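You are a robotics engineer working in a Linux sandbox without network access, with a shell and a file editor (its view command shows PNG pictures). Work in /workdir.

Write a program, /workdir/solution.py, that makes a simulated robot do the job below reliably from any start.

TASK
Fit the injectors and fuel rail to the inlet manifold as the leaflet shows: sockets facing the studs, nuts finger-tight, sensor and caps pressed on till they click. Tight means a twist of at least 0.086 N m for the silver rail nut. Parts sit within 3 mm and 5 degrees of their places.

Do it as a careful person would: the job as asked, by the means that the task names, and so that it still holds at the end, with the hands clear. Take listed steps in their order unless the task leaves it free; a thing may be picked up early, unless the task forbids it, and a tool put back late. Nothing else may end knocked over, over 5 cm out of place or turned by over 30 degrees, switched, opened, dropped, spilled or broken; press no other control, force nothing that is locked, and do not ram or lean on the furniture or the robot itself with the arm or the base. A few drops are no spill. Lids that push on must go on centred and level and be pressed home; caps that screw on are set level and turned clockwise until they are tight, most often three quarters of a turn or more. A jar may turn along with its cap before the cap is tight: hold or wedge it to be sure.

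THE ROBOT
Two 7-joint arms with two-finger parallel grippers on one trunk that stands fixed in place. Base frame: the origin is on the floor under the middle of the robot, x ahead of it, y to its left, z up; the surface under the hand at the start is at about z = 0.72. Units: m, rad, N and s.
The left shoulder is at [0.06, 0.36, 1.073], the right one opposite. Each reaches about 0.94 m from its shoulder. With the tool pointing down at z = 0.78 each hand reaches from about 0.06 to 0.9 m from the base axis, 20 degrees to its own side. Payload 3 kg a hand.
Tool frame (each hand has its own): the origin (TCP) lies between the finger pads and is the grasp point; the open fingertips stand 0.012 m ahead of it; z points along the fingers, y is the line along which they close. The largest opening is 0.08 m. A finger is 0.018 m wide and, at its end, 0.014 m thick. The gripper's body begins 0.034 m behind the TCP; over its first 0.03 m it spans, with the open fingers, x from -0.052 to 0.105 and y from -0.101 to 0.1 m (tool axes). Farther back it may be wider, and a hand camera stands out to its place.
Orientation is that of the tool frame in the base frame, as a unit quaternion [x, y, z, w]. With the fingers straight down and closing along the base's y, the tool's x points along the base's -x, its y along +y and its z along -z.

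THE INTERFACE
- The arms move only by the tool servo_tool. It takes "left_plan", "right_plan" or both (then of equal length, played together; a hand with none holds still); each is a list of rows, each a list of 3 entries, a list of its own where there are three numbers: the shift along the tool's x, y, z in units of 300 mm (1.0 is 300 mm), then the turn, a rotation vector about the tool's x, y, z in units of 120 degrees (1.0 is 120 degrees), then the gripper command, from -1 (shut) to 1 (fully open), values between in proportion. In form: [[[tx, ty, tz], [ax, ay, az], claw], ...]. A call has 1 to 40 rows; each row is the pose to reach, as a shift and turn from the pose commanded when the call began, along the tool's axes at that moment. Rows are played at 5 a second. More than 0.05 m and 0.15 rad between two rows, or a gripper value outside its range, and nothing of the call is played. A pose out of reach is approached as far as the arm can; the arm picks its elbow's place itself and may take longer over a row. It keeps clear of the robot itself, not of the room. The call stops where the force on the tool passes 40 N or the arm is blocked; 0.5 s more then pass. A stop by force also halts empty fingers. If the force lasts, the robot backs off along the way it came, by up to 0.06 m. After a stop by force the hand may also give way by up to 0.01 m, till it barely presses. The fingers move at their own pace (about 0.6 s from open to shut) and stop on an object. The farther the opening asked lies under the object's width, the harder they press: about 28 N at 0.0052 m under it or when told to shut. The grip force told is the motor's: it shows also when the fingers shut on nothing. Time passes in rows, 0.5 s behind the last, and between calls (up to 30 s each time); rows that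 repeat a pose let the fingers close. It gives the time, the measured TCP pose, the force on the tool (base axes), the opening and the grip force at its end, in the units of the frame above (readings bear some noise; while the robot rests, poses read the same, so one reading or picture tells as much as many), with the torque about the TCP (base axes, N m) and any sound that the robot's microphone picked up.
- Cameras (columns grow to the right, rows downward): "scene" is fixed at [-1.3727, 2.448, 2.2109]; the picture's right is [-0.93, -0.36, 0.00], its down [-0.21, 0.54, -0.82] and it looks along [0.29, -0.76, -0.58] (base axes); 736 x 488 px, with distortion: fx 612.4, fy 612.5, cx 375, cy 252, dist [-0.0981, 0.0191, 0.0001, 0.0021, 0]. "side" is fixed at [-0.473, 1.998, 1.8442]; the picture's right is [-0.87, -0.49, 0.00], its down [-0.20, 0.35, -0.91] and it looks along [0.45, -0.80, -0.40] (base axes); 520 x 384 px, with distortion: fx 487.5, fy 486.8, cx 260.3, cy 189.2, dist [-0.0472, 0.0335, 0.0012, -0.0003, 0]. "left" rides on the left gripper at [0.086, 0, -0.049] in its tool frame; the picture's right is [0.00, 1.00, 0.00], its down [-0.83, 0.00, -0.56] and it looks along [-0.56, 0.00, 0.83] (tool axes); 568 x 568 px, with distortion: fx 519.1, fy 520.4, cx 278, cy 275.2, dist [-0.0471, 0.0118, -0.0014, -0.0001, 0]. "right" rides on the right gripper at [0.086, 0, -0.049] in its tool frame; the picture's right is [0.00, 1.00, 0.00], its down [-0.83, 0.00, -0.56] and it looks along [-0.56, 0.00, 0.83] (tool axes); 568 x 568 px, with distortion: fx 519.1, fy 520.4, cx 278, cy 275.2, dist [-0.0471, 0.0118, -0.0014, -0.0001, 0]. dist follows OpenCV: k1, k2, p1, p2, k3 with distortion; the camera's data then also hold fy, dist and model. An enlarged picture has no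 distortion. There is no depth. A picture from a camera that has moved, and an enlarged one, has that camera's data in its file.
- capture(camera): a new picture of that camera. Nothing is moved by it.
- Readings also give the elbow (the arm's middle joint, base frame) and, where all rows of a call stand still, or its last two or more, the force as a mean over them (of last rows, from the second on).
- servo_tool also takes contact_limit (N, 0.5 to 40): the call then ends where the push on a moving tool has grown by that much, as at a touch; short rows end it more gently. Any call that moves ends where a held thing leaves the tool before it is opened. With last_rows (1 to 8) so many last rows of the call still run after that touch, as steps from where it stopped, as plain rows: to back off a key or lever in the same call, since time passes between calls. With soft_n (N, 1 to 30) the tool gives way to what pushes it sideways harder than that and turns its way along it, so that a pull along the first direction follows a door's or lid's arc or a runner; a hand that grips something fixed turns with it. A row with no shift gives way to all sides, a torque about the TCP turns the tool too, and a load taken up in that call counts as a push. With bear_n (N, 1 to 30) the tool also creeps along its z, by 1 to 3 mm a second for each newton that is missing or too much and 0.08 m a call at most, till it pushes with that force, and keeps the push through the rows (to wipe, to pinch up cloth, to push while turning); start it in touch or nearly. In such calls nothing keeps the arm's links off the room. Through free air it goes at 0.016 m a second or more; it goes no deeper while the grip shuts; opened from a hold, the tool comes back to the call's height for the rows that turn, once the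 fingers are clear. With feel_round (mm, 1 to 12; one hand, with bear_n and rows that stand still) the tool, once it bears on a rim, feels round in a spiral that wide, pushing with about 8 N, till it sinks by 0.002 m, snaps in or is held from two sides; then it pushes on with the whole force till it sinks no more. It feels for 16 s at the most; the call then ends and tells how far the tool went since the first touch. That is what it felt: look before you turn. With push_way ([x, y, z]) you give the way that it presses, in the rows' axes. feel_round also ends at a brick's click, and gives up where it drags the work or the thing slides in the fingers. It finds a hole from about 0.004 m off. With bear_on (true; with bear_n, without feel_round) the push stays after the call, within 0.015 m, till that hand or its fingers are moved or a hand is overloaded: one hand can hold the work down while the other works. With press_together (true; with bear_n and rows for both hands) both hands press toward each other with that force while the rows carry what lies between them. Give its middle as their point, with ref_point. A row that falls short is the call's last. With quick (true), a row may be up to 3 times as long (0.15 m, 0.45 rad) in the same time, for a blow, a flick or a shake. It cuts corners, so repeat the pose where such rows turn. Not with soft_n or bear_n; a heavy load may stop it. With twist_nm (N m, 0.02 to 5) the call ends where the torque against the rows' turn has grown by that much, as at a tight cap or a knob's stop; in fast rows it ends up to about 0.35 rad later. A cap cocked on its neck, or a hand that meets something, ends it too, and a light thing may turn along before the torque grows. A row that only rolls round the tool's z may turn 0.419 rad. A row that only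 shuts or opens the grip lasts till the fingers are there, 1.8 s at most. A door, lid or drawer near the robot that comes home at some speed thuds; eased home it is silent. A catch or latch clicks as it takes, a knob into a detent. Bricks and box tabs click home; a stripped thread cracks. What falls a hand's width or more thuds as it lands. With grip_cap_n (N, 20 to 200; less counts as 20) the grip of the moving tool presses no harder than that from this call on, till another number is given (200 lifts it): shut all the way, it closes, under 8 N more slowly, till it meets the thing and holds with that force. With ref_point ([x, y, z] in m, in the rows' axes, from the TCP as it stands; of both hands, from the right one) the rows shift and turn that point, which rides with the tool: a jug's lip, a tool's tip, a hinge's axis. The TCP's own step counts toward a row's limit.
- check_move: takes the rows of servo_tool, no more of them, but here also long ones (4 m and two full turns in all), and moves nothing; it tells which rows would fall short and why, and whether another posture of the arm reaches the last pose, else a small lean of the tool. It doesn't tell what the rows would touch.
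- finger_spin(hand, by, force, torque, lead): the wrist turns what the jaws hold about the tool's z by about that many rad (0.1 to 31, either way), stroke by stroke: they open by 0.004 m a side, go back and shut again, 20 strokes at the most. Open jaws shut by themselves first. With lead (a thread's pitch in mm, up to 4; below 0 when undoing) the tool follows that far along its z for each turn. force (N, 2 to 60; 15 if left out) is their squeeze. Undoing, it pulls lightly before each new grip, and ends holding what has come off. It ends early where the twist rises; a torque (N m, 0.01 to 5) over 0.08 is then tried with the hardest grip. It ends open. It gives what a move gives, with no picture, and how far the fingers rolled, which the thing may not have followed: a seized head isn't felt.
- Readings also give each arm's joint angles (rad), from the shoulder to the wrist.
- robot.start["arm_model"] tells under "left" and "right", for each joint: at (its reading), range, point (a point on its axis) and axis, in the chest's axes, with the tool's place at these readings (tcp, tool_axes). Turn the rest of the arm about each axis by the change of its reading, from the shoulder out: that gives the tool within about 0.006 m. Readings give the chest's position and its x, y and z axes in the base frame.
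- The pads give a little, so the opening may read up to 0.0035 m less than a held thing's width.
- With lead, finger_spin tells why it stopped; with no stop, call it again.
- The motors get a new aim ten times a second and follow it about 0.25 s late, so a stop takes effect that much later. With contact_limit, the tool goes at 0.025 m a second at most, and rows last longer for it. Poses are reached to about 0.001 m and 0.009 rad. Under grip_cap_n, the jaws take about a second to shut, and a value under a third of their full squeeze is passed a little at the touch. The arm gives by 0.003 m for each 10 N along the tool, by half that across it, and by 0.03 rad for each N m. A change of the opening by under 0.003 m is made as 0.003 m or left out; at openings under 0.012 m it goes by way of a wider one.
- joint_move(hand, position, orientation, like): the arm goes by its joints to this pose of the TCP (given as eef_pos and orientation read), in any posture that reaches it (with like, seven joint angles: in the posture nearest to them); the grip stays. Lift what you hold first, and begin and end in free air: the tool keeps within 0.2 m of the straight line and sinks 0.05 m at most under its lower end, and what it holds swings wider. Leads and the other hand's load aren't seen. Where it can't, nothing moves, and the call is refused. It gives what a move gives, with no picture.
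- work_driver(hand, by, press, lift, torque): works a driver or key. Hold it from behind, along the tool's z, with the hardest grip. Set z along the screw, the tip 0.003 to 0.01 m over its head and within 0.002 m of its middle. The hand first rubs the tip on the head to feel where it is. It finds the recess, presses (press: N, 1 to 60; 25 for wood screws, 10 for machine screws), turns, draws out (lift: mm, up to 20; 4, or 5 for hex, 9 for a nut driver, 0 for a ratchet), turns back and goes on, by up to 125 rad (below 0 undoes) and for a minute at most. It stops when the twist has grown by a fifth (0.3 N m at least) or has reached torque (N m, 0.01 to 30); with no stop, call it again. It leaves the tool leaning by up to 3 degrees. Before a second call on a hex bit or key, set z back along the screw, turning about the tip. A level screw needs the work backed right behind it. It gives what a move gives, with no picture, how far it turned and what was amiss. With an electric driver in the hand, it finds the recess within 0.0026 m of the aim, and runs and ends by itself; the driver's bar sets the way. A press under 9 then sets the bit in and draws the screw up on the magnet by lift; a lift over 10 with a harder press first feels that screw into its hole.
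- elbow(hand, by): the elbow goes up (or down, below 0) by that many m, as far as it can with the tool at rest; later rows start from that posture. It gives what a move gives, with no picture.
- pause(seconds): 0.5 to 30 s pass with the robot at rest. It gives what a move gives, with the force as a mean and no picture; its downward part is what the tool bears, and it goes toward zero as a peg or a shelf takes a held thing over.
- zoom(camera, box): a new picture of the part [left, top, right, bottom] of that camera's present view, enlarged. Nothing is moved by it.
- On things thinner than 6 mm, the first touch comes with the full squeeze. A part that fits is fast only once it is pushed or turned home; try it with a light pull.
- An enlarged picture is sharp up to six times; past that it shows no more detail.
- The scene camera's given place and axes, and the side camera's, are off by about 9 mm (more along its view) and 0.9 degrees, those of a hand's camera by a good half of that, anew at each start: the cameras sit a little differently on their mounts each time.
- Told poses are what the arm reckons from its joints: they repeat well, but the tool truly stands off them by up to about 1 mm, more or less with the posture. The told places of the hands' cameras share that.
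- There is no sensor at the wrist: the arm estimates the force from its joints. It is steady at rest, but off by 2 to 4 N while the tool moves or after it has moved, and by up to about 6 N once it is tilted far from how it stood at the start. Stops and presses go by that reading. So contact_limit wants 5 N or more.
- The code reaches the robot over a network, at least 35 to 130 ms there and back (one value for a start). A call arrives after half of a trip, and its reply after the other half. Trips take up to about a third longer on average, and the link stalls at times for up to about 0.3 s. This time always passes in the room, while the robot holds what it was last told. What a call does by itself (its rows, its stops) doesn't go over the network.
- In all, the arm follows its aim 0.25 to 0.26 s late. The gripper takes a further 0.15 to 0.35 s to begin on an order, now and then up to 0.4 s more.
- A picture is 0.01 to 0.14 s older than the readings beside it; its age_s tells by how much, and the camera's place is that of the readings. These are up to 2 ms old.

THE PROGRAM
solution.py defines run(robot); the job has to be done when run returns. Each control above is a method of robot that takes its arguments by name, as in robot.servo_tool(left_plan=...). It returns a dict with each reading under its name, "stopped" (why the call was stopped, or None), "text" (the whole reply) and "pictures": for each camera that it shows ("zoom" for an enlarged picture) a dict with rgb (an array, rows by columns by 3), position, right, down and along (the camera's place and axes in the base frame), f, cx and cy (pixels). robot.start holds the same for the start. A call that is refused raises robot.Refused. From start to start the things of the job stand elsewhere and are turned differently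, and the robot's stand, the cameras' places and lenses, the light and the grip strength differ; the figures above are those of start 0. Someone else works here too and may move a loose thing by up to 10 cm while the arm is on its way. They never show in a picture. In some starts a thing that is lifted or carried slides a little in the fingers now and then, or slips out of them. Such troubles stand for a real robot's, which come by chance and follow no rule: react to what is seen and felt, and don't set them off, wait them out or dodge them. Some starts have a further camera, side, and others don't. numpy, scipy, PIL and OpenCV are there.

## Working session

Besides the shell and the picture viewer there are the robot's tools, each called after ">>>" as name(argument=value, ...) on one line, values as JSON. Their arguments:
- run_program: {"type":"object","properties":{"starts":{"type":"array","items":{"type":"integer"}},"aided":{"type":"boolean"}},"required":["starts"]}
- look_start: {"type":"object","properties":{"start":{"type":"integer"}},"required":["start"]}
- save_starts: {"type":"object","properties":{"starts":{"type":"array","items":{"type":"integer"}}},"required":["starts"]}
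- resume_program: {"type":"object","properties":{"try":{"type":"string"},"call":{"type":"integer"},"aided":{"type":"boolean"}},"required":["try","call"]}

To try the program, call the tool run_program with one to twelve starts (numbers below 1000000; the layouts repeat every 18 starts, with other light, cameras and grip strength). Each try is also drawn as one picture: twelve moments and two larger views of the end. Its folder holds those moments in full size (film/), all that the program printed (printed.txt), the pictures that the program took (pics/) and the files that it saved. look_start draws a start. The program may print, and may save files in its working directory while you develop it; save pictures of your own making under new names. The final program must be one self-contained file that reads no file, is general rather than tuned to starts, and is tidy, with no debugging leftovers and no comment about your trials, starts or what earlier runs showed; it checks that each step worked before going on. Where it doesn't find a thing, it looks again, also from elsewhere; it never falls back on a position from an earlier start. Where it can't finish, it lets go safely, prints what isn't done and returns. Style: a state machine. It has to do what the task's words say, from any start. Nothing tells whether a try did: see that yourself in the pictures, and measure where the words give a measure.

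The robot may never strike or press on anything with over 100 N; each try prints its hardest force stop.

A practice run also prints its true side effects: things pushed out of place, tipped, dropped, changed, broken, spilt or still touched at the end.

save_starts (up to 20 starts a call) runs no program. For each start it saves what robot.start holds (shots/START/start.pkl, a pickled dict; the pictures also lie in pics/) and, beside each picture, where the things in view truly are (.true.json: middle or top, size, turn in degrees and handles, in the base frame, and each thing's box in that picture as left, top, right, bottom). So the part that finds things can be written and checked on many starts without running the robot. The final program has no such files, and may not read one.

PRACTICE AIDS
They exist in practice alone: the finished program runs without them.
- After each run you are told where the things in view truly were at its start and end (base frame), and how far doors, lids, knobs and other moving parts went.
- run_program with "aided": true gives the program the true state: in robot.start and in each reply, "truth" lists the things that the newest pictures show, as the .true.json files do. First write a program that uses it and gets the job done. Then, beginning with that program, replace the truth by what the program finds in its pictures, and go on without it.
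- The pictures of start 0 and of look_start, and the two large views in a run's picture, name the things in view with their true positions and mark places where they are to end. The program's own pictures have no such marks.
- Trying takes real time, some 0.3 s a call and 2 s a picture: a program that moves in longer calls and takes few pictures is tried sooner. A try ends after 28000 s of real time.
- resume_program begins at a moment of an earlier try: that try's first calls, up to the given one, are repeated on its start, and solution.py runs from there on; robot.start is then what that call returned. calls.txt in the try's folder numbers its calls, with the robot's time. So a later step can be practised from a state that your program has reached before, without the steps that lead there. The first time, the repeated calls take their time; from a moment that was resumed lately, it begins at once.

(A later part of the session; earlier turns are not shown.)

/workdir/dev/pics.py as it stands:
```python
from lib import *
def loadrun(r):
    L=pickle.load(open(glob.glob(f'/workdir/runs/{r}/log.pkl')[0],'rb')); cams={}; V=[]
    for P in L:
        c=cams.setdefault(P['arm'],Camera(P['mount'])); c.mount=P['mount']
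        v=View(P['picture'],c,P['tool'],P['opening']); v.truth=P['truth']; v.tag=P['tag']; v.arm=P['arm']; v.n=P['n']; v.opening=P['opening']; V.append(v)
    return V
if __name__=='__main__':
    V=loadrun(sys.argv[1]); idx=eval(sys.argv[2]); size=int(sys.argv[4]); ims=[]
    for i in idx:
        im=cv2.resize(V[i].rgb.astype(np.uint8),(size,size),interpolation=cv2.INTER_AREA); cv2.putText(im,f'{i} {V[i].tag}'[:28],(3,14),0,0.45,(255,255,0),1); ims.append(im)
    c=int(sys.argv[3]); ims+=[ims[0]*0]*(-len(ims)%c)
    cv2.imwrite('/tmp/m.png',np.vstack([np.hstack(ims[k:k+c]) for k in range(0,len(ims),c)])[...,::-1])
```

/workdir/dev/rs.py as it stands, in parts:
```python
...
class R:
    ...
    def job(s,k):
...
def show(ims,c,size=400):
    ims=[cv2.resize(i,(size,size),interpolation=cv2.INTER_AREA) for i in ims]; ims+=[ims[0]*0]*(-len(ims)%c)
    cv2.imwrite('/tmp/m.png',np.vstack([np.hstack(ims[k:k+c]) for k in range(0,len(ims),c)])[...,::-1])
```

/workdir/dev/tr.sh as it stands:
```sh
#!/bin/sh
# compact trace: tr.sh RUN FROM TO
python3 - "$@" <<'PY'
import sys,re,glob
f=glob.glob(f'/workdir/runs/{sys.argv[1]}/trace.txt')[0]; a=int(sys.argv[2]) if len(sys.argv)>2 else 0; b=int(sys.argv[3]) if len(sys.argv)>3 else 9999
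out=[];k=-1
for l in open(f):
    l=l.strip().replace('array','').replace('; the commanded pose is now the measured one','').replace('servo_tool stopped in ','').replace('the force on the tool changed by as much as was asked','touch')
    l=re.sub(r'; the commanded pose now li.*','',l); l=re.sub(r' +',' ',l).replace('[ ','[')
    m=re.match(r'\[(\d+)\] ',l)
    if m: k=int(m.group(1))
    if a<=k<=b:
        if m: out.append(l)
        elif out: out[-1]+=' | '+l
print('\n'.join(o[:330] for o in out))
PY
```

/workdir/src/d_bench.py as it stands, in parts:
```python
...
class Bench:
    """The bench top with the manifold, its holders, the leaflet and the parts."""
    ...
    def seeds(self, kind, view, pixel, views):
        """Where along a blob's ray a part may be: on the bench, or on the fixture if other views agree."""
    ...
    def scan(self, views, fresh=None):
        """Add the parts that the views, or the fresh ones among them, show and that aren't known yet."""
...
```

```bash
cd /workdir && cat src/c_vision.py
```

```text
# ---------------------------------------------------------------------------------------------
# Pictures, and fitting shapes to them
# ---------------------------------------------------------------------------------------------

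class Camera:
    """What has been learnt about a hand camera: its place on the tool and its colour cast."""

    def __init__(self, mount):
        self.mount = mount
        self.cast = None


class View:
    """An undistorted picture from a hand camera."""

    def __init__(self, picture, camera, tool, opening):
        self.rgb = picture['rgb'].astype(np.float32)
        self.f, self.centre = picture['f'], np.array([picture['cx'], picture['cy']])
        self.size = np.array(self.rgb.shape[1::-1])
        self.camera, self.tool, self.opening = camera, tool, opening
        self.fingers = [solid for T in finger_poses(opening) for solid in FINGER.placed(tool @ T)]

    @property
    def place(self):
        return self.tool @ self.camera.mount

    @property
    def eye(self):
        return self.place[:3, 3]

    def project(self, points):
        local = apply(inverse(self.place), points)
        depth = np.maximum(local[..., 2], 0.01)
        return local[..., :2] / depth[..., None] * self.f + self.centre, depth

    def rays(self, pixels):
        """Directions through pixels, of unit depth."""
        flat = (np.asarray(pixels) - self.centre) / self.f
        return np.concatenate([flat, np.ones_like(flat[..., :1])], -1) @ self.place[:3, :3].T

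    def on_level(self, pixel, height):
        ray = self.rays(pixel)
        return self.eye + ray * (height - self.eye[2]) / min(ray[2], -1e-3)

    def frames(self, points, border=4):
        pixels, _ = self.project(points)
        return ((pixels > border) & (pixels < self.size - 1 - border)).all(-1)

    def shows(self, point, blockers=(), border=4):
        return self.frames(point, border) and not hidden([*blockers, *self.fingers], self.eye, point[None])[0]

    @cached_property
    def tones(self):
        """Redness, blueness and brightness on a log scale, with the bench at zero."""
        level = np.log(cv2.GaussianBlur(self.rgb, (0, 0), 0.7) + 6)
        tones = np.dstack([level[..., 0] - level[..., 1], level[..., 2] - level[..., 1], level.max(-1)])
        some = tones[::4, ::4].reshape(-1, 3)
        cast, tolerance = ((0.06, -0.24), 0.15) if self.camera.cast is None else (self.camera.cast, 0.05)
        bench = (np.abs(some[:, :2] - cast) < tolerance).all(1)
        if bench.mean() > 0.3 or self.camera.cast is None:
            cast = np.median(some[bench, :2], 0) if bench.any() else np.array(cast)
            self.camera.cast = cast if self.camera.cast is None else self.camera.cast
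        return tones - np.float32([*cast, np.percentile(some[:, 2], 65)])

    @cached_property
    def smooth(self):
        return cv2.GaussianBlur(np.sqrt(self.rgb + 8), (0, 0), 0.8)

    def grain(self, blur):
        """How strongly and which way the edges run round each pixel, as a vector at twice the angle of their normal."""
        u, v = (cv2.Sobel(self.smooth, -1, *order, scale=0.25) for order in ((1, 0), (0, 1)))
        uu, uv, vv = (u * u).sum(-1), (u * v).sum(-1), (v * v).sum(-1)
        return cv2.GaussianBlur(np.dstack([uu - vv, 2 * uv]) / (uu + vv + 0.25)[..., None], (0, 0), blur)

    def steps(self, pixels, normals, reach):
        """Where the colour steps along lines through pixels: offsets in pixels, and weights."""
        k = np.arange(-reach - 2, reach + 3, dtype=np.float32)
        line = pixels[:, None] + k[None, :, None] * normals[:, None]
        across = normals[:, None, ::-1] * (1.5, -1.5)
        profile = sum(cv2.remap(self.smooth, (line + s * across).astype(np.float32), None, cv2.INTER_LINEAR,
                                borderMode=cv2.BORDER_REPLICATE) for s in (-1, 0, 1)) / 3
        slope = norm(profile[:, 2:] - profile[:, :-2])
        a, b, c = slope[:, :-2], slope[:, 1:-1], slope[:, 2:]
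        peak = (b > a) & (b >= c) & (b > 0.15)
        return k[2:-2] + np.where(peak, 0.5 * (a - c) / np.minimum(a - 2 * b + c, -1e-6), 0), peak * b * b / (b * b + 0.25)


def likeness(tones, colour):
    """How well pixels fit a colour, from -1 to 1."""
    red, blue, bright = np.moveaxis(tones, -1, 0)
    dull = np.minimum(0.3 - np.abs(red), 0.45 - blue + red) / 0.06
    if colour == GREEN:
        fit = np.minimum(-red - blue - 0.6, -red - 0.25) / 0.2
    elif colour == BLUE:
        fit = (blue - red - 1.0) / 0.1
    elif colour == RED:
        fit = (red - 0.6) / 0.15
    elif colour == YELLOW:
        fit = np.minimum(-blue - 2 * np.maximum(red, 0.08) - 0.02, red + 0.3) / 0.12
    elif colour == BLACK:
        fit = np.minimum.reduce([(-bright - 0.4) / 0.15, (blue - 0.18 * bright - 0.22) / 0.05, (0.45 - blue + red) / 0.08])
    elif colour == PLATE:
        fit = np.minimum(blue - red - 0.42, 1.05 - blue + red) / 0.08
    elif colour == WOOD:
        fit = np.minimum(red - 0.09, -blue - 0.05) / 0.05
    elif colour == METAL:
        fit = np.minimum(np.maximum((blue - 0.065) / 0.035, -0.6), dull)
        fit = np.minimum(fit, np.maximum((bright + 1.0) / 0.25, 0))
    else:
        fit = np.minimum((blue - 0.05) / 0.03, dull if colour == GREY else 1)
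    return np.clip(fit, -1, 1)


def paint(canvas, solids, pixels, depths, value=None):
    """Draw solids in their colours, far ones first, given their corners' pixels and depths."""
    ends = np.cumsum([0] + [len(solid.corners) for solid in solids])
    nearness = np.add.reduceat(depths, ends[:-1]) / np.diff(ends) if solids else []
    fine = np.clip(pixels * 16, -2e5, 2e5).round().astype(np.int32)
    for k in np.argsort(nearness)[::-1]:
        cv2.fillConvexPoly(canvas, cv2.convexHull(fine[ends[k]:ends[k + 1]]), value or solids[k].colour, shift=4)
    return canvas


def silhouette(view, solids, grow=0):
    """The pixels of a view that solids cover."""
    mask = np.zeros(view.rgb.shape[:2], np.uint8)
    if solids:
        paint(mask, solids, *view.project(np.vstack([solid.corners for solid in solids])), value=1)
    return cv2.dilate(mask, np.ones((2 * grow + 1, 2 * grow + 1))) > 0


class Patch:
    """The piece of a view around a point, which tells how well a shape's colours lie on it."""

    def __init__(self, view, shape, point, slack, known=(), mask=None):
        self.view, self.shape, self.to_camera = view, shape, inverse(view.place)
        pixel, depth = view.project(point)
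        half = (shape.radius + slack) * view.f / depth
        self.scale = min(2.0, 60 / half)
        self.origin, count = pixel - half, round(2 * half * self.scale)
        self.grain = depth / view.f / self.scale
        self.weight = 0.2 / depth
        self.area = (self.grain / MM) ** 2 * self.weight
        grid = np.stack(np.meshgrid(np.arange(count), np.arange(count)), -1) / self.scale + self.origin
        tones = cv2.remap(view.tones, grid.astype(np.float32), None, cv2.INTER_LINEAR)
        front = (view.eye + view.rays(grid) * (depth - min(shape.radius, 12 * MM))).reshape(-1, 3)
        self.open = (((grid > 0) & (grid < view.size - 1)).all(-1)
                     & ~hidden([*known, *view.fingers], view.eye, front).reshape(count, count))
        if mask is not None:
            self.open &= cv2.remap(mask.astype(np.uint8), grid.astype(np.float32), None, cv2.INTER_NEAREST) > 0
        self.behind = np.zeros((count, count), np.uint8)
        for low in (True, False):
            if solids := [solid for solid in known if (solid.colour == PLATE) == low]:
                paint(self.behind, solids, *self._project(np.vstack([solid.corners for solid in solids]), np.eye(4)))
        self.fits = np.zeros((PAPER + 1, count, count), np.float32)
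        for colour in {solid.colour for solid in shape.solids}:
            taken = np.isin(self.behind, (GREY, METAL, PAPER) if colour in (GREY, METAL, PAPER) else colour)
            self.fits[colour] = likeness(tones, colour) * self.open * ~taken
        self.bare = np.abs(tones[..., 1]) < 0.09
        self.index = np.arange(count * count)

    def _project(self, points, T):
        local = apply(self.to_camera @ T, points)
        depth = np.maximum(local[:, 2], 0.01)
        return (local[:, :2] / depth[:, None] * self.view.f + self.view.centre - self.origin) * self.scale, depth

    def _labels(self, T):
        return paint(np.zeros(self.open.shape, np.uint8), self.shape.solids, *self._project(self.shape.corners, T))

    def score(self, T):
        labels = self._labels(T).ravel()
        return self.fits.ravel()[labels.astype(np.intp) * len(labels) + self.index].sum() * self.area

    def best_score(self, T):
        """What the score would be if all that shows of the shape had its colours, and how much shows."""
        covered = self._labels(T) > 0
        return (covered & self.open).sum() * self.area, (covered & self.open).sum() / max(covered.sum(), 1)

    def spill(self, T, colour):
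        """The share of a band round the shape that has its colour too, or is neither bench nor a known thing."""
        away = cv2.distanceTransform((self._labels(T) == 0).astype(np.uint8), cv2.DIST_L2, 3) * self.grain
        band = (away > 2 * MM) & (away < 5 * MM) & self.open
        return ((self.fits[colour] > 0) | (~self.bare & (self.behind == 0)))[band].sum() / max(band.sum(), 1)


def climb(patches, T, pivot, axes, step, finest=0.2 * MM, outer=np.eye(4)):
    """Shift and turn a shape along some axes of an outer frame while its colours fit better."""
    lever = 0.6 * patches[0].shape.radius
    best = sum(patch.score(T) for patch in patches)
    while step >= finest:
        for _ in range(12):
            before = best
            for axis in axes:
                for sign in (1, -1):
                    frame = pose(outer, apply(T, pivot))
                    trial = frame @ nudge(np.eye(6)[axis] * sign * (step if axis < 3 else step / lever)) @ inverse(frame) @ T
                    score = sum(patch.score(trial) for patch in patches)
                    if score > best:
                        best, T = score, trial
                        break
            if best == before:
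                break
        step /= 2
    return best, T


def quality(patches, T):
    """How well a shape's colours fit, from -1 to 1."""
    return sum(patch.score(T) for patch in patches) / max(sum(patch.best_score(T)[0] for patch in patches), 1.0)


def edges_in_sight(view, shape, T, blockers):
    """The edge points of a shape that a view shows: their places, pixels, depths and normals in the picture."""
    points, tangents, probes = shape.edges(apply(inverse(T), view.eye))
    points, tangents, probes = apply(T, points), tangents @ T[:3, :3].T, apply(T, probes)
    keep = np.flatnonzero(view.frames(points, 6))
    keep = keep[~hidden([*shape.placed(T), *blockers, *view.fingers], view.eye, probes[keep])]
    pixels, depth = view.project(points[keep])
    return points[keep], pixels, depth, unit((view.project(points[keep] + 1e-4 * tangents[keep])[0] - pixels)[:, ::-1] * (1, -1))


def match_edges(shape, poses, views, blockers, reach):
    """Each pose shifted on the level to where its edges best meet the pictures', the best first."""
    steps = np.arange(-reach, reach, 1.2 * MM)
    shifts, point = np.array(list(itertools.product(steps, steps, [0]))), apply(poses[0], shape.middle)
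    scores = np.zeros((len(poses), len(shifts)))
    for view in views:
        pixel, depth = view.project(point)
        grain, moves = view.grain(0.5 * MM * view.f / depth), view.project(point + shifts)[0] - pixel
        for score, T in zip(scores, poses):
            _, pixels, _, normals = edges_in_sight(view, shape, T, blockers)
            if len(pixels) > 10:
                u, v = normals[::2].T
                found = cv2.remap(grain, (pixels[::2] + moves[:, None]).astype(np.float32), None, cv2.INTER_NEAREST)
                score += (found * np.column_stack([u * u - v * v, 2 * u * v])).sum((1, 2)) / math.sqrt(len(u))
    return [moved(poses[k], shifts[scores[k].argmax()]) for k in np.argsort(-scores.max(1))]


def edge_terms(view, shape, T, blockers, blur):
    """For each edge point in sight: its place, how its pixel follows a shift, and the steps near it."""
    points, pixels, depth, normals = edges_in_sight(view, shape, T, blockers)
    if len(points) < 5:
        return None
    scale = view.f / depth
    slope = np.column_stack([normals, -(normals * (pixels - view.centre)).sum(1) / view.f]) * scale[:, None]
    width = np.maximum(blur * scale, 0.7)
    return points, slope @ view.place[:3, :3].T, width, view.steps(pixels, normals, min(60, math.ceil(3 * width.max()) + 1))


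def lever_terms(points, slopes, frame):
    """How the pixels follow a small shift and turn in a frame."""
    slopes = slopes @ frame[:3, :3]
    return np.hstack([slopes, np.cross(apply(inverse(frame), points), slopes)])


def fit_edges(shape, T, views, spread, blur, frame=None, blockers=(), calibrate=False):
    """Move a shape till its edges lie on the pictures'; give its pose and the share of edges found.

    spread is how far it may shift (mm) and turn (degrees) in the frame, blur how far off the edges
    may be at first. To calibrate, the camera's mount and each view's own small error move too.
    """
    frame = pose(None, apply(T, shape.middle)) if frame is None else frame
    units = np.array([MM] * 3 + [DEG] * 3)
    sigma = np.maximum(spread, 1e-3) * units
    if calibrate:
        sigma = np.concatenate([sigma, (4, 4, 10, 0.6, 0.6, 0.6) * units] + [(0.3, 0.3, 0.3, 0.03, 0.03, 0.03) * units] * len(views))
    x, start, found = np.zeros(len(sigma)), T, 0.0
    mount = views[0].camera.mount
    for width in np.geomspace(blur, 0.12 * MM, round(2 * math.log(blur / MM) + 6)):
        terms = []
        for k, view in enumerate(views):
            if (seen := edge_terms(view, shape, T, blockers, width)) is not None:
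                points, slopes, widths, (offsets, weights) = seen
                J = np.zeros((len(points), len(x)))
                J[:, :6] = lever_terms(points, slopes, frame)
                if calibrate:
                    J[:, 6:12] = J[:, 12 + 6 * k:18 + 6 * k] = -lever_terms(points, slopes, view.place)
                    offsets = offsets - (J[:, 12:] @ x[12:])[:, None]
                terms.append((J, widths, offsets, weights))
        if not terms:
            return start, 0.0
        dx = np.zeros(len(x))
        for _ in range(6):
            H, g, shares = np.diag(sigma ** -2.0), -x / sigma ** 2, []
            for J, widths, offsets, weights in terms:
                near = weights * np.exp(-0.5 * ((offsets - (J @ dx)[:, None]) / widths[:, None]) ** 2)
                total = near.sum(1)
                weight = total / (total + 0.15) / widths ** 2 * shape.spacing / 6
                H += J.T @ (J * weight[:, None])
                g += J.T @ (weight * (near * offsets).sum(1) / np.maximum(total, 1e-9))
                shares.append(near.max(1))
            dx = np.linalg.solve(H, g)
        x += dx
        T, found = frame @ nudge(x[:6]) @ inverse(frame) @ start, np.concatenate(shares).mean()
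        if calibrate:
            views[0].camera.mount = mount @ nudge(x[6:12])
    return T, found
```

```bash
cd /workdir && cat > /tmp/t1.py <<'EOF'
from rs import *
r=R('022_start73')
show([r.V[k].rgb.astype(np.uint8) for k in (121,122,123,124,125,126)],3,380)
J=r.job(190); B=J.bench
print([ (p.kind.name,p.fitted) for p in B.parts if not p.fitted], [(p.kind.name,(p.point*1e3).round()) for p in B.refuted])
for k in (122,123,124,125):
    v=r.V[k]; print(k,[(t['name'],t['centre'],t['tilt'],t['yaw']) for t in v.truth if 'sensor' in t['name']])
import time
_e=Bench.explain
def e(self,kind,view,pixel,views):
    p=_e(self,kind,view,pixel,views); print('explain',kind.name,pixel.round(),[(s*1e3).round() for s in self.seeds(kind,view,pixel,views)],None if p is None else ((p.point*1e3).round(),round(p.trust,2),round(p.sharp,2))); return p
Bench.explain=e
for k in (122,123,124,125):
    print('--',k); B.scan(r.V[max(122,k-2):k+1],[r.V[k]])
EOF
./py /tmp/t1.py
```

```text
[] []
122 [('air sensor', [0.616, 0.392, 0.741], 0, 150.0)]
123 [('air sensor', [0.616, 0.392, 0.741], 0, 150.0)]
124 [('air sensor', [0.616, 0.392, 0.741], 0, 150.0)]
125 [('air sensor', [0.616, 0.392, 0.741], 0, 150.0)]
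-- 122
-- 123
-- 124
-- 125
explain air sensor [471. 510.] [array([829., 242., 730.])] (array([825., 236., 730.]), np.float64(0.03), np.float64(0.23))
```

View /tmp/m.png

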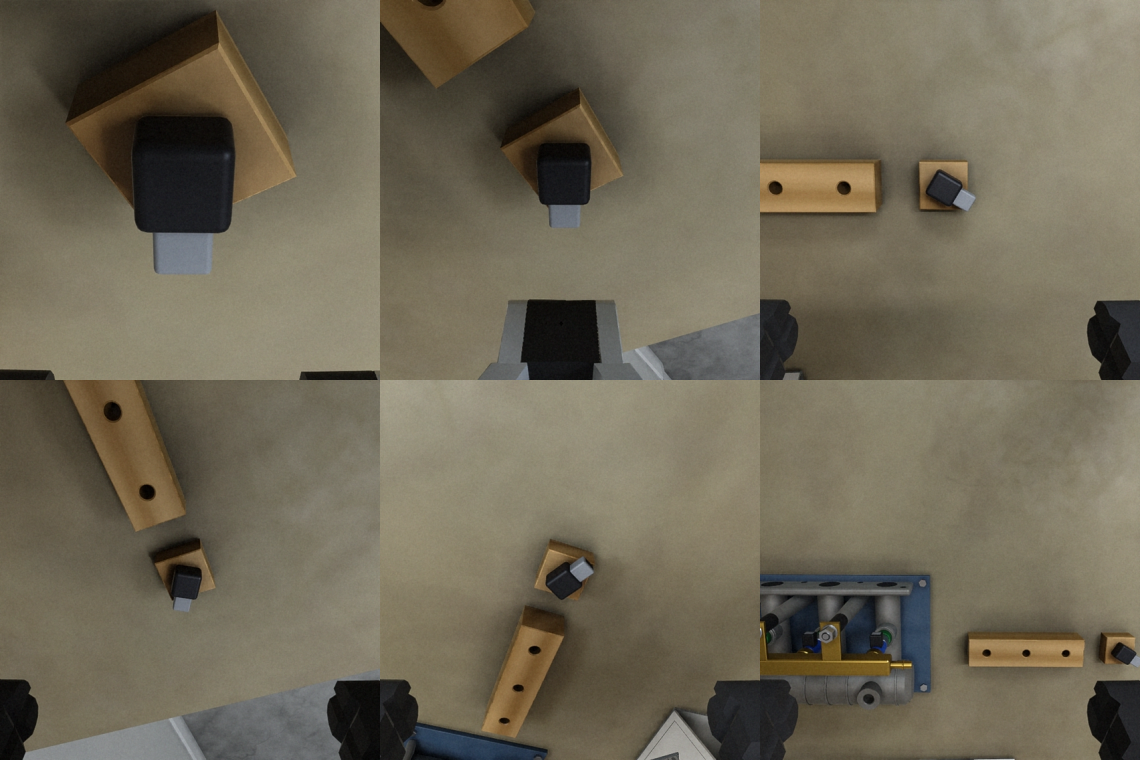

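```bash
cd /workdir && dev/tr.sh 022_start78 | grep -n "injector\|TROUBLE\|search\|recover\|slide" | cut -c1-330 | sed -n 1,70p
```

```text
6:[5] t81 c44 p17 carry | in_hand truth-guess [0.2 0.4 2.4] truth-fit [0.1 -0.4 1.6] tilt 1 fit 0 yaw 3.0 | slide [-0.1 -0.7 0.8] [0. 0.1 0.1] drift [0.3 0.2 -1.3] open 15.7
13:[12] t105 c59 p20 carry | in_hand truth-guess [1.3 0.5 2.3] truth-fit [1.3 -0.3 0.9] tilt 3 fit 0 yaw -52.0 | slide [0. -0.7 1.4] [0.3 0. 0.1] drift [-0.3 0.2 -0.6] open 15.7
20:[19] t145 c80 p25 carry | in_hand truth-guess [0.5 0.4 2. ] truth-fit [0.2 0.2 -1.7] tilt 0 fit 0 yaw -57.0 | slide [-1.2 -0.1 3.4] [-0.1 0. 0.1] drift [0. 0. 0.] open 16.0
26:[25] t180 c94 p27 carry | in_hand truth-guess [0.7 -0.2 1.7] truth-fit [0.8 -0.9 0.8] tilt 3 fit 0 yaw -62.0 | slide [-0.1 -0.7 0.9] [0. -0.1 -0. ] drift [-0.3 0.3 -0.1] open 15.7
33:[32] t209 c109 p30 carry | 110 row 9 (left hand): the held thing left the tool ['heard: thud'] | TROUBLE stopped in row 9 (left hand): the held thing left the tool
34:[33] t214 c110 p30 recover
35:[34] t217 c112 p31 search | missing {}
41:[40] t245 c127 p38 carry | in_hand truth-guess [0.1 0.9 2.5] truth-fit [-0.7 0.8 1.6] tilt 0 fit 0 yaw 16.0 | slide [-0.1 -0.8 1. ] [-0.1 0.1 0.1] drift [-0.1 -1.3 -1.1] open 15.7
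47:[46] t298 c139 p42 choose | l injector at [-232 364 9] -> spot[0.56 0.39] c12.6 th105 pick15 tip34 w17+14 | cpu 8.0
48:[47] t298 c139 p42 approach | refit (([0.6, -1.9, -0.3]), '1 deg', 'sharp 0.52') | l injector at [-232 362 9] -> spot[0.56 0.39] c1.9 th105 pick15 tip34 w17+14
50:[49] t329 c146 p43 carry | in_hand truth-guess [0.6 1.2 1.7] truth-fit [0.4 0.4 1.7] tilt 90 fit 89 yaw -100.0 | slide [0.4 -0.7 -0.3] [1.2 -0.7 0.5] drift [0. 0. 0.] open 15.7
53:[52] t341 c152 p44 choose | l injector at [-120 309 9] -> holder(35, 270) c7.5 th80 pick11 tip55 w30+14
54:[53] t341 c152 p44 approach | refit (([-0.1, -0.7, -0.4]), '0 deg', 'sharp 0.57') | l injector at [-120 308 9] -> holder(35, 270) c4.9 th80 pick11 tip55 w30+14
56:[55] t355 c159 p45 carry | in_hand truth-guess [-0.1 0.6 0.6] truth-fit [-0.3 1.5 0.9] tilt 0 fit 0 yaw 29.0 | slide [0.5 -0.6 0.3] [1.4 -0.3 -0.3] drift [-0.5 -1. -0.6] open 29.4
59:[58] t372 c166 p46 choose | l injector at [35 270 59] -> SEAT c1.8 th0 pick0 tip47 w17+14
60:[59] t372 c166 p46 approach | refit (([-2.3, 0.3, 0.1]), '1 deg', 'sharp 0.69') | l injector at [33 270 59] -> SEAT c1.6 th0 pick1 tip47 w17+14
62:[61] t397 c174 p47 carry | in_hand truth-guess [-6.3 -0.3 -9.2] truth-fit [-8.6 -1.2 7.9] tilt 13 fit 11 yaw -85.0 | slide [-4.4 0.2 -15.8] [1.9 10.9 1. ] drift [0.1 0.2 -0.7] open 15.4
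63:[62] t403 c176 p48 replan | l injector at [2 -78 119] -> SEAT c0.1 th11 pick1 tip63 w17+14
64:[63] t403 c176 p48 carry | in_hand truth-guess [-6.9 -1.1 9.7] truth-fit [-6.7 -1.2 9.7] tilt 3 fit 1 yaw -86.0 | slide [-0.4 0.4 -0. ] [0.7 0.4 -0.8] drift [0.3 0.6 -0.8] open 15.4
65:[64] t406 c178 p49 insert | 180 row 7 (left hand): touch | 181 row 5 (left hand): touch | 182 row 6 (left hand): the held thing left the tool | TROUBLE the injector does not go in
66:[65] t425 c183 p49 recover
67:[66] t428 c185 p50 search | missing {}
70:[69] t445 c197 p59 choose | l injector at [-128 -60 9] -> holder(35, 215) c8.6 th80 pick11 tip55 w30+14
71:[70] t445 c197 p59 approach | refit (([-1.8, -1.6, -0. ]), '0 deg', 'sharp 0.60') | l injector at [-129 -62 9] -> holder(35, 215) c5.6 th80 pick11 tip55 w30+14
73:[72] t476 c206 p60 carry | in_hand truth-guess [0.1 1.4 1.7] truth-fit [0.5 2.2 1.2] tilt 0 fit 0 yaw -31.0 | slide [-0.5 -0.6 0. ] [1.7 -0. -0.3] drift [-0.3 -1.8 0.3] open 29.4
76:[75] t492 c213 p61 choose | l injector at [35 215 59] -> SEAT c1.4 th0 pick0 tip47 w17+14
77:[76] t492 c213 p61 approach | refit (([-1.2, 1.2, -0.3]), '0 deg', 'sharp 0.62') | l injector at [34 216 58] -> SEAT c1.1 th0 pick0 tip47 w17+14
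79:[78] t508 c220 p62 carry | in_hand truth-guess [-0.5 -0. 1.2] truth-fit [-0.2 -0.9 0.7] tilt 0 fit 1 yaw -90.0 | slide [-0.5 -0.9 0.5] [0.2 0.6 0.2] drift [0.6 1. -0.8] open 16.2
82:[81] t523 c227 p63 check | near_seat 1 injector (([-0.1, -0.5, -0. ]), ([0.2, -0. , -0.3]))
83:[82] t523 c228 p64 choose | l injector at [-41 518 9] -> holder(35, 325) c8.0 th80 pick11 tip55 w30+8
84:[83] t523 c228 p64 approach | refit (([0.3, -1.7, -0. ]), '0 deg', 'sharp 0.55') | l injector at [-41 516 8] -> holder(35, 325) c5.3 th80 pick11 tip55 w30+8
86:[85] t545 c235 p65 carry | in_hand truth-guess [0. 1.6 1.3] truth-fit [0.8 2.2 1.3] tilt 0 fit 0 yaw -31.0 | slide [0. -0.7 0.3] [1. -0. -0.1] drift [-2.3 -0.5 -0.5] open 29.4
89:[88] t562 c242 p66 choose | l injector at [35 325 59] -> SEAT c1.4 th0 pick0 tip53 w17+14
90:[89] t562 c242 p66 approach | refit (([-2.3, 1.5, 0.5]), '1 deg', 'sharp 0.63') | l injector at [33 327 59] -> SEAT c1.1 th0 pick1 tip53 w17+14
92:[91] t578 c249 p67 carry | 250 row 11 (left hand): the held thing left the tool | TROUBLE stopped in row 11 (left hand): the held thing left the tool
93:[92] t583 c250 p67 recover
94:[93] t586 c252 p68 search | missing {} | cpu 7.0
96:[95] t641 c278 p80 review | near_seat 2 seal (([0.8, 0.1, -1.6]), ([1.2, 0.7, 0. ])) | near_seat 2 seal (([0.7, 0.8, -0.9]), ([0.4, 0.1, 0. ])) | near_seat 2 injector (([0.6, -0. , -1.7]), ([0.1, -0.2, -0.3]))
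99:[98] t663 c292 p90 search | missing {}
104:[103] t676 c296 p92 choose | l injector at [40 408 28] -> holder(35, 325) c6.5 th80 pick11 tip58 w30+14
105:[104] t676 c296 p92 approach | refit (([0.7, -0.6, 0.3]), '8 deg', 'sharp 0.48') | l injector at [40 407 28] -> holder(35, 325) c3.2 th80 pick11 tip55 w30+14
107:[106] t704 c303 p93 carry | in_hand truth-guess [0.4 2.2 -0.1] truth-fit [0.8 2.7 0.7] tilt 1 fit 1 yaw -31.0 | slide [0.8 -0.7 0. ] [1.1 0.3 -0.9] drift [-2.4 0. -0.5] open 29.4
110:[109] t729 c313 p94 choose | l injector at [35 325 59] -> SEAT c1.4 th0 pick0 tip53 w17+14
111:[110] t729 c313 p94 approach | refit (([-2.2, 1.2, -0.3]), '1 deg', 'sharp 0.65') | l injector at [33 326 58] -> SEAT c1.1 th0 pick1 tip53 w17+14
113:[112] t743 c320 p95 carry | in_hand truth-guess [-1.4 -0.2 1.7] truth-fit [-0.3 -0.6 1.2] tilt 2 fit 2 yaw -89.0 | slide [-0.8 -0.9 0.4] [-0.9 -0.9 0.4] drift [-0.3 0.4 -0.7] open 16.0
116:[115] t757 c327 p96 check | near_seat 1 injector (([0.3, -0.3, -0.6]), ([0.1, -0.1, 0.1]))
```

```bash
cd /workdir && cat src/e_motion.py
```

```text
# ---------------------------------------------------------------------------------------------
# Reach, room and moves
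# ---------------------------------------------------------------------------------------------

DOWN = pose(np.diag([-1.0, 1.0, -1.0]))
WIDE = 0.08
GIVE = 0.5 * MM         # of the arm, for each newton
AMPLE = 0.018           # room enough for a fast move
QUARTERS = np.array([0.25, 0.5, 0.75])
LIFTS = [(0.03, 0), (0.08, 0), (0.14, 0), (0.2, 0), (0.2, 0.1), (0.32, 0.05)]       # up, and in toward the robot
BOWS = (0, 0.2, -0.2, 0.4, -0.4, 0.65, -0.65)
GATES = [(-0.12, y, 0) for y in (0, -0.04, 0.04, -0.08, 0.08)] + [(x, y, 0) for x in (-0.1, 0, 0.075) for y in (-0.16, 0.16)]


class Trouble(Exception):
    """A step did not go as planned."""


class Chain:
    """The kinematics of one arm. Every method takes many postures or poses at once."""

    EASY = np.array([0, 0.2, 0, 1.9, 0, 1.2, 0])
    ELBOW_OUT = np.array([-1.1, 0.9, 1.2, 2.1, -1, 1.2, 0])
    BALLS = np.array([(0, 0), (0.25, 0), (0.5, 0), (0, 0.075), (0.25, 0.045)])      # share toward the elbow, and m sideways

    def __init__(self, model, chest):
        self.zero = np.array(model['at'])
        self.low, self.high = np.array(model['range']).T
        self.points = apply(chest, model['point'])
        self.axes = unit(model['axis']) @ chest[:3, :3].T
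        self.home = chest @ pose(Rotation.from_matrix(np.array(model['tool_axes']).T).as_matrix(), model['tcp'])

    def forward(self, q):
        """The tool's pose, the Jacobian, and the middles of balls that enclose the wrist and the forearm."""
        R, p = np.tile(np.eye(3), (len(q), 1, 1)), np.zeros((len(q), 3))
        points, axes = [], []
        for point, axis, by in zip(self.points, self.axes, (q - self.zero).T[:, :, None, None]):
            points.append(R @ point + p)
            axes.append(R @ axis)
            K = np.cross(np.eye(3), axis)
            R = R @ (np.eye(3) + np.sin(by) * K + (1 - np.cos(by)) * (K @ K))
            p = points[-1] - R @ point
        T = np.tile(np.eye(4), (len(q), 1, 1))
        T[:, :3, :3], T[:, :3, 3] = R @ self.home[:3, :3], R @ self.home[:3, 3] + p
        points, axes = np.stack(points, 1), np.stack(axes, 1)
        balls = points[:, None, 5] + self.BALLS @ np.stack([points[:, 3] - points[:, 5], axes[:, 5]], 1)
        return T, np.concatenate([np.cross(axes, T[:, None, :3, 3] - points), axes], 2).transpose(0, 2, 1), balls

    def strains(self, q):
        """For each joint, how ill at ease it is."""
        margin = np.minimum(q - self.low, self.high - q)
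        cost = (np.maximum(0.5 - margin, 0) / 0.4) ** 2 + (0.03, 0.03, 0.06, 0.03, 0.06, 0.03, 0.03) * (q - self.EASY) ** 2
        cost[:, 2] += (np.maximum(np.abs(q[:, 2]) - 1.6, 0) / 0.5) ** 2
        cost[:, 3] += (np.maximum(0.95 - q[:, 3], 0) / 0.4) ** 2
        cost[:, 5] += (np.maximum(0.6 - q[:, 5], 0) / 0.6) ** 2 + (np.maximum(q[:, 5] - 2.2, 0) / 0.4) ** 2
        return cost

    def strain(self, q):
        return self.strains(q).sum(1)

    def pursue(self, q, goals, steps, ease=0.0):
        """Move the joints as little as will reach the goals; give the postures and which have arrived."""
        for k in range(steps + 1):
            T, J, _ = self.forward(q)
            miss = np.hstack([goals[:, :3, 3] - T[:, :3, 3], rotation_vector(goals[:, :3, :3] @ T[:, :3, :3].transpose(0, 2, 1))])
            if k == steps:
                return q, (norm(miss[:, :3]) < 2 * MM) & (norm(miss[:, 3:]) < 0.01)
            relief = -(self.strains(q + 1e-3) - self.strains(q - 1e-3)) / 2e-3 * ease if ease and k < steps - 3 else 0 * q
            relief = relief / np.maximum(norm(relief) / 0.25, 1)[:, None]
            pull = np.linalg.solve(J @ J.transpose(0, 2, 1) + 2e-4 * np.eye(6), miss[..., None] - J @ relief[..., None])
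            by = (J.transpose(0, 2, 1) @ pull)[..., 0] + relief
            q = np.clip(q + by / np.maximum(np.abs(by).max(1, keepdims=True) / 0.5, 1), self.low + 0.06, self.high - 0.06)
            q[:, 3] = np.clip(q[:, 3], 0.52, 2.86)

    def solve(self, goals):
        """The easiest postures for tool poses, and their strain; it is infinite out of reach."""
        best, least = np.tile(self.EASY, (len(goals), 1)), np.full(len(goals), np.inf)
        wrist = goals[:, :3, 3] - 0.2 * goals[:, :3, 2] - self.points[0]
        for start, toll in ((self.EASY, 0), (self.ELBOW_OUT, 0.6)):
            todo = np.flatnonzero((least > 0.5 + toll) & (norm(wrist) < 0.82))
            if not len(todo):
                break
            q = np.tile(start, (len(todo), 1))
            q[:, 0] += np.arctan2(wrist[todo, 1], wrist[todo, 0]) * np.sign(self.axes[0, 2])
            T, J, _ = self.forward(q)
            roll = (rotation_vector(goals[todo, :3, :3] @ T[:, :3, :3].transpose(0, 2, 1)) * J[:, 3:, 6]).sum(1)
            middle = (self.low[6] + self.high[6]) / 2
            q[:, 6] = (roll - middle + math.pi) % (2 * math.pi) + middle - math.pi
            q, arrived = self.pursue(q, goals[todo], 18, ease=0.6)
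            strain = np.where(arrived, self.strain(q) + toll, np.inf)
            better = strain < least[todo]
            best[todo[better]], least[todo[better]] = q[better], strain[better]
        return best, least

    def follow(self, q, path):
        """The postures along a path of poses, or None if the arm can't follow it smoothly."""
        postures = [q[None]]
        for T in path:
            q, arrived = self.pursue(postures[-1], T[None], 3)
            if not arrived[0] or np.abs(q - postures[-1]).max() > 0.8:
                return None
            postures.append(q)
        return np.vstack(postures)


class Field:
    """The distance to a shape, looked up in a grid."""

    def __init__(self, shape, step, limit):
        self.step, self.low = step, shape.corners.min(0) - limit - step
        axes = [np.arange(low, high, step) for low, high in zip(self.low, shape.corners.max(0) + limit + 2 * step)]
        grid = np.stack(np.meshgrid(*axes, indexing='ij'), -1)
        self.values = distance(shape.solids, grid.reshape(-1, 3), limit).reshape(grid.shape[:3]).astype(np.float32)

    def least(self, poses, points):
        """For each pose of the shape, its distance to the nearest of the points."""
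        result, top = [], np.array(self.values.shape) - 1
        for some in np.array_split(poses, len(poses) // 100 + 1):
            local = (points[None] - some[:, None, :3, 3]).astype(np.float32) @ some[:, :3, :3].astype(np.float32)
            index = np.clip((local - self.low) / self.step + 0.5, 0, top).astype(np.intp)
            result.append(self.values[index[..., 0], index[..., 1], index[..., 2]].min(1))
        return np.concatenate(result)


HAND_FIELD = Field(HAND, 2 * MM, 0.03)
HAND_POINTS = np.vstack([HAND.corners[(HAND.corners[:, 2] > -0.11) | (np.abs(HAND.corners[:, :2]).max(1) > 0.03)],
                         np.array([(x, y, z) for x, z in ((16, -34), (-16, -34), (20, -38), (-20, -38)) for y in range(-80, 81, 10)]) * MM])
FINGER_POINTS = FINGER.skin[(FINGER.skin[:, 1] > 12 * MM) | (FINGER.skin[:, 2] > 5 * MM) | (np.abs(FINGER.skin[:, 0]) > 8 * MM)][::2]
FINGER_POINTS = np.vstack([FINGER_POINTS, FINGER.corners])


def finger_points(opening):
    """Points on both fingers in the tool frame, for one opening or for each of many."""
    left = FINGER_POINTS + np.multiply.outer(opening, EY / 2)[..., None, :]
    return np.concatenate([left, left * (-1, -1, 1)], -2)


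class Room:
    """How much room the hand has among the things on the bench; the leaflet counts as closer than it is."""

    def __init__(self, bench, without=None):
        self.height, self.solids = bench.height, bench.solids(without)
        things = [(shape, bench.manifold) for shape in (MANIFOLD, RACK, BLOCK) if bench.manifold is not None]
        things += [(part.kind.shape, part.pose) for part in bench.parts if part is not without]
        if bench.leaflet is not None:
            things.append((LEAFLET, bench.leaflet @ shift(-8 * MM)))
            self.solids = self.solids + LEAFLET.placed(things[-1][1])
        points = np.vstack([apply(T, shape.skin) for shape, T in things] + [np.zeros((1, 3))])
        self.points = points[np.unique((points / (5 * MM)).round(), axis=0, return_index=True)[1]]

    def around(self, poses, points, floor=1):
        """The room round points that ride with each pose; the room over the bench top counts floor times."""
        at = spread_out(poses, points)
        room = distance(self.solids, at.reshape(-1, 3)).reshape(at.shape[:2])
        return np.minimum(room, (at[..., 2] - self.height) * floor).min(1)

    def fingers(self, tools, opening, floor=1):
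        return self.around(tools, finger_points(opening), floor)

    def body(self, tools):
        corners = spread_out(tools, HAND.corners)
        low, high = corners.min((0, 1)) - 0.03, corners.max((0, 1)) + 0.03
        near = self.points[((self.points > low) & (self.points < high)).all(1)]
        room = self.around(tools, HAND_POINTS)
        return np.minimum(room, HAND_FIELD.least(tools, near)) if len(near) else room

    def hand(self, tools, opening, load=None):
        """The room round the whole hand and the points that it carries."""
        room = np.minimum(self.fingers(tools, opening), self.body(tools))
        return room if load is None else np.minimum(room, self.around(tools, load))

    def links(self, balls):
        """The room round the wrist and the forearm."""
        room = distance(self.solids, balls.reshape(-1, 3), 0.12).reshape(balls.shape[:2])
        return np.minimum(room, balls[..., 2] - self.height).min(1) - 0.085


def divided(way, step=0.04, arc=0.13):
    """Evenly spaced poses along a way, without its first."""
    path = []
    for A, B in zip(way, way[1:]):
        length, swept = gap(A, B)
        count = max(1, math.ceil(length / step), math.ceil(swept / arc))
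        path += [between(A, B, (k + 1) / count) for k in range(count)]
    return path


def evenly(way):
    """Poses along a way, about one row of the arm apart."""
    fine = [way[0]] + divided(way, 0.005, 0.016)
    gone = np.cumsum([0] + [max(length / 0.04, swept / 0.125) for length, swept in map(gap, fine, fine[1:])])
    marks = np.linspace(0, gone[-1], math.ceil(gone[-1] + 1e-6) + 1)[1:]
    return [fine[min(k, len(fine) - 1)] for k in np.searchsorted(gone, marks)]


def bowed(A, B, turning, bow):
    """A way between two poses that is turned as given at its quarters, and whose middle lies off the line by a vector."""
    return [A, *(pose(R, A[:3, 3] + share * (B[:3, 3] - A[:3, 3]) + math.sin(math.pi * share) * bow)
                 for R, share in zip(turning, QUARTERS)), B]


def at_height(T, z):
    return moved(T, max(z - T[2, 3], 0) * EZ)


class Arm:
    """One arm with its gripper and camera."""

    def __init__(self, link, name):
        self.link, self.name = link, name
        start = link.robot.start
        self.chain = Chain(link.model[name], pose(np.array(start['chest axes']).T, start['chest position']))
        self.side = np.sign(self.chain.points[0, 1])
        self.aim = self.opening
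        self.camera = None

    @property
    def tool(self):
        reading = self.link.reading
        return pose(Rotation.from_quat(reading[self.name + '_orientation']).as_matrix(), reading[self.name + '_eef_pos'])

    @property
    def joints(self):
        return np.array(self.link.reading[self.name + '_joint angles'])

    @property
    def opening(self):
        return self.link.reading[self.name + '_gripper_width']

    @property
    def force(self):
        return np.array(self.link.reading[self.name + '_wrist_force'])

    def play(self, path, opening=None, **options):
        """Take the tool through poses that lie close together; give why it stopped, if it did."""
        self.aim = self.aim if opening is None else opening
        for first in range(0, len(path), 40):
            steps = [inverse(self.tool) @ T for T in path[first:first + 40]]
            rows = [[(T[:3, 3] / 0.3).tolist(), (rotation_vector(T) / (120 * DEG)).tolist(),
                     float(np.clip(2 * self.aim / WIDE - 1, -1, 1))] for T in steps]
            if stopped := self.link.call('servo_tool', **{self.name + '_plan': rows}, **options)['stopped']:
                return stopped
        return None

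    def go(self, *way, opening=None, step=0.04, rest=0, **options):
        path = divided([self.tool, *way], step)
        return self.play(path + path[-1:] * rest, opening, **options)

    def creep(self, T, limit=8, step=5 * MM):
        """Go slowly toward a pose till something is touched; give how much of the way is left."""
        self.go(T, step=step, contact_limit=limit)
        return gap(self.tool, T)[0]

    def push(self, force, **options):
        """Bear straight down."""
        return self.play([self.tool] * 6, bear_n=force, push_way=(-self.tool[2, :3]).tolist(), **options)

    def press(self, force):
        """Bear straight down, then take back the way by which the arm has given."""
        if not self.push(force):
            self.play([moved(self.tool, force * GIVE * EZ)])

    def grip(self, opening, **options):
        return self.play([self.tool], opening, **options)

    def look(self, point=None, radius=None):
        """A picture of all that the camera sees, or of what lies within a radius of a point."""
        size = self.link.picture_size
        box = [0, 0, size, size]
        if point is not None:
            x, y, z = apply(inverse(self.tool @ self.camera.mount), point)
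            half = np.clip(self.link.focus * radius / z, size / 12, size / 2)
            u, v = np.clip(size / 2 + self.link.focus * np.array([x, y]) / z, half, size - half)
            box = [float(edge) for edge in (u - half, v - half, u + half, v + half)]
        picture = self.link.call('zoom', camera=self.name, box=box)['pictures']['zoom']
        told = pose(Rotation.from_matrix(np.column_stack([picture[k] for k in ('right', 'down', 'along')])).as_matrix(),
                    picture['position'])
        if self.camera is None:
            self.told_mount = inverse(self.tool) @ told
            self.camera = Camera(self.told_mount)
        return View(picture, self.camera, pose(told @ inverse(self.told_mount), self.tool[:3, 3]), self.opening)

    def berth(self, path, room, load, opening):
        """The least room that the hand, and the points it carries, have along a path, but for its tight ends."""
        tools = np.array(divided([self.tool, *path], 0.012, 0.08))
        clear = room.hand(tools, opening, load)
        leaving = 0.25 * norm(tools[:, :3, 3] - self.tool[:3, 3]) + min(clear[0], 4 * MM)
        arriving = 0.25 * norm(tools[:, :3, 3] - tools[-1, :3, 3]) + np.clip(clear[-1], 1 * MM, 4 * MM)
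        return clear[clear < np.minimum(leaving, arriving) - 2 * MM].min(initial=AMPLE)

    def turning(self, goal, posture):
        """How the tool is turned after one, two and three quarters of the way to a pose."""
        if gap(self.tool, goal)[1] < 1.2:
            return [between(self.tool, goal, share) for share in QUARTERS]
        return self.chain.forward(self.joints + QUARTERS[:, None] * (posture - self.joints))[0]

    def ways(self, goal, posture, bench):
        """Paths to a pose, from low and direct ones to high ones that keep near the robot."""
        start, turning = self.tool, self.turning(goal, posture)
        for rise, pull, level, back in [(0, 0, False, 0)] + [(*lift, level, back) for back in (0, 0.06)
                                                             for lift in LIFTS for level in (False, True)]:
            first, last = start @ shift(z=-back), goal @ shift(z=-back)
            top = max(first[2, 3], last[2, 3], bench.height + rise + 0.08)
            A, B = (at_height(T, top if level else min(T[2, 3] + rise, top)) for T in (first, last))
            yield evenly([start, first, *bowed(A, B, turning, -pull * EX), last, goal])

    def tracks(self, goal, posture, bench):
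        """Ways to a pose, direct or by a gate at the manifold's side, that pass over little where a part may get lost."""
        start, turning = self.tool, self.turning(goal, posture)

        def risk(way):
            places = np.array(way)[:, :3, 3]
            gone = np.cumsum([0, *norm(np.diff(places, axis=0))])
            steps = np.arange(0, gone[-1], 0.01)
            return bench.hazard(np.column_stack([np.interp(steps, gone, axis) for axis in places.T])).sum()
        gates = [goal] + [pose(goal, (x, y, goal[2, 3])) for x, y, _ in apply(bench.manifold, GATES)]
        ways = [min(([*bowed(start, gate, turning, bow * np.cross(EZ, gate[:3, 3] - start[:3, 3])), goal] for bow in BOWS), key=risk)
                for gate in gates]
        return ways[:1] + sorted(ways[1:], key=risk)[:4]

    def low_ways(self, goal, posture, bench, room, load, opening):
        """Paths along the tracks to a pose that keep a load just clear of the things below."""
        start = self.tool
        ladder = min(start[2, 3], goal[2, 3]) + np.arange(0, 0.25, 0.02)
        for track in self.tracks(goal, posture, bench):
            tools = np.array([start, *divided(track, 0.025)])
            rungs = np.repeat(tools, len(ladder), 0)
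            rungs[:, 2, 3] = np.tile(ladder, len(tools))
            tight = room.hand(rungs, opening, load).reshape(len(tools), -1) < 1.4 * AMPLE
            least = np.where(tight, ladder + 0.02, ladder[0]).max(1)
            least[[0, -1]] = np.maximum(least[[0, -1]], (start[2, 3], goal[2, 3]))
            apart = np.abs(np.subtract.outer(*[np.arange(len(tools))] * 2))
            tools[:, 2, 3] = (least - 0.025 * np.maximum(apart - 1, 0)).max(1)
            yield evenly([start, *tools, goal])

    def best_way(self, goal, posture, bench, room, load, opening):
        """The path to a pose that has most room, is safest for a load and leaves the arm most at ease; its strain and room."""
        def risk(path):
            return 0 if load is None else bench.hazard(spread_out(np.array(path), load.mean(0)[None])[:, 0]).sum()
        options, paths = [], self.ways(goal, posture, bench)
        if load is not None:
            paths = sorted([*paths, *self.low_ways(goal, posture, bench, room, load, opening)], key=risk)
        for path in paths:
            berth = self.berth(path, room, load, opening)
            postures = self.chain.follow(self.joints, path) if berth > 3 * MM else None
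            if postures is not None and room.links(self.chain.forward(postures)[2]).min() > 0:
                strain = self.chain.strain(postures[-1:])[0]
                options.append((strain + 3 * (1 - berth / AMPLE) ** 2 + 0.3 * risk(path), strain, berth, path))
                if sum(option[2] == AMPLE for option in options) > 3 * (strain > self.chain.strain(posture[None])[0] + 0.5):
                    break
        return min(options, key=lambda option: option[0], default=(np.inf, np.inf, 0, None))[1:]

    def travel(self, goal, bench, part=None, opening=None):
        """Go to a pose through free air, holding a part or not."""
        room = Room(bench, part)
        load = None if part is None else apply(inverse(self.tool) @ part.pose, part.kind.shape.skin[::3])
        width = max(self.opening, opening or 0)
        (posture,), (strain,) = self.chain.solve(goal[None])
        if not np.isfinite(strain):
            raise Trouble('a pose is out of reach')
        for leeway in (0.8, np.inf):
            reached, berth, path = self.best_way(goal, posture, bench, room, load, width)
            if reached - strain < leeway:
                path = path if berth > 8 * MM else divided([self.tool, *path], 0.02, 0.07)
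                if stopped := self.play(path + path[-1:], opening):
                    raise Trouble(stopped)
                if gap(self.tool, goal)[0] < 0.012 and gap(self.tool, goal)[1] < 0.05:
                    return
            if leeway < np.inf:
                self.change_posture(goal, posture, bench, room, load)
        raise Trouble('there is no free way')

    def change_posture(self, goal, posture, bench, room, load):
        """Rise, and go by the joints to a place above a pose, in the posture that suits it."""
        def aloft(T):
            return pose(T, (np.clip(T[0, 3], 0.42, 0.62), T[1, 3], max(T[2, 3], bench.height + 0.28)))
        ups = [[self.tool @ shift(z=-back), at_height(self.tool @ shift(z=-back), bench.height + 0.2), aloft(self.tool)]
               for back in (0, 0.04, 0.1)]
        up = next((way for way in ups if self.berth(way, room, load, self.opening) > 4 * MM), None)
        if up is None:
            return
        if stopped := self.go(*up):
            raise Trouble(stopped)
        way, like = divided([goal, aloft(goal)]), posture[None]
        for T in way:
            like, _ = self.chain.pursue(like, T[None], 3)
        likes = np.vstack([like, self.chain.solve(aloft(goal)[None])[0]])
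        downs = [self.chain.follow(q, [*way[::-1], goal]) for q in likes]
        like = likes[np.argmin([np.inf if down is None else self.chain.strain(down).max() for down in downs])]
        if not self.take_posture(like):
            postures = np.linspace(self.joints, like, 13)
            tools, _, balls = self.chain.forward(postures)
            if (room.links(balls).min() > 0.02 and tools[:, 2, 3].min() > bench.height + 0.18
                    and self.berth(list(tools[1:]), room, load, self.opening) == AMPLE):
                all(self.take_posture(q) for q in postures[3::3])

    def take_posture(self, q):
        """Go to a posture by the joints; give whether the robot has found a way."""
        T = self.chain.forward(q[None])[0][0]
        try:
            reply = self.link.call('joint_move', hand=self.name, position=T[:3, 3].tolist(), like=q.tolist(),
                                   orientation=Rotation.from_matrix(T[:3, :3]).as_quat().tolist())
        except Trouble:
            return False
        if reply['stopped']:
            raise Trouble(reply['stopped'])
        return True

    def viewpoint(self, point, distances, slant, heading, bench):
        """The tool pose from which to see a point, as near to a wished slant and heading as is easy."""
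        options = list(itertools.product(distances, slant + np.array([0, -15, 15, 30]) * DEG, heading + np.arange(-5, 7) * 20 * DEG))
        tools = np.array([shift(*point) @ turn(h * EZ) @ turn(-s * EY) @ pose(np.column_stack([EY, EX, -EZ])) @ shift(z=-d)
                          @ inverse(self.camera.mount) for d, s, h in options])
        postures, cost = self.chain.solve(tools)
        room = Room(bench)
        clear = np.minimum(room.hand(tools, WIDE), room.links(self.chain.forward(postures)[2]))
        cost += [4 * abs(d - distances[0]) + 2.5 * abs(s - slant) + 1.5 * abs(h - heading) for d, s, h in options]
        cost[clear < 0.025] = np.inf
        for k in np.argsort(cost)[:np.isfinite(cost).sum()]:
            eye = (tools[k] @ self.camera.mount)[:3, 3]
            if not hidden(room.solids, eye, (point + unit(eye - point) * 0.03)[None])[0]:
                return tools[k]
        return None


class Link:
    """The robot, with the newest of its readings."""

    def __init__(self, robot):
        self.robot, self.reading = robot, dict(robot.start)
        self.model = robot.start['arm_model']
        picture = robot.start['pictures']['left']
        self.picture_size, self.focus = min(picture['rgb'].shape[:2]), picture['f']
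        self.clicks = 0

    def call(self, control, **arguments):
        try:
            reply = getattr(self.robot, control)(**arguments)
        except self.robot.Refused as refusal:
            raise Trouble(f'{control} was refused: {refusal}') from None
        self.reading.update(reply)
        self.clicks += any(sound in str(reply.get('heard')) for sound in ('snap', 'click'))
        return reply
```

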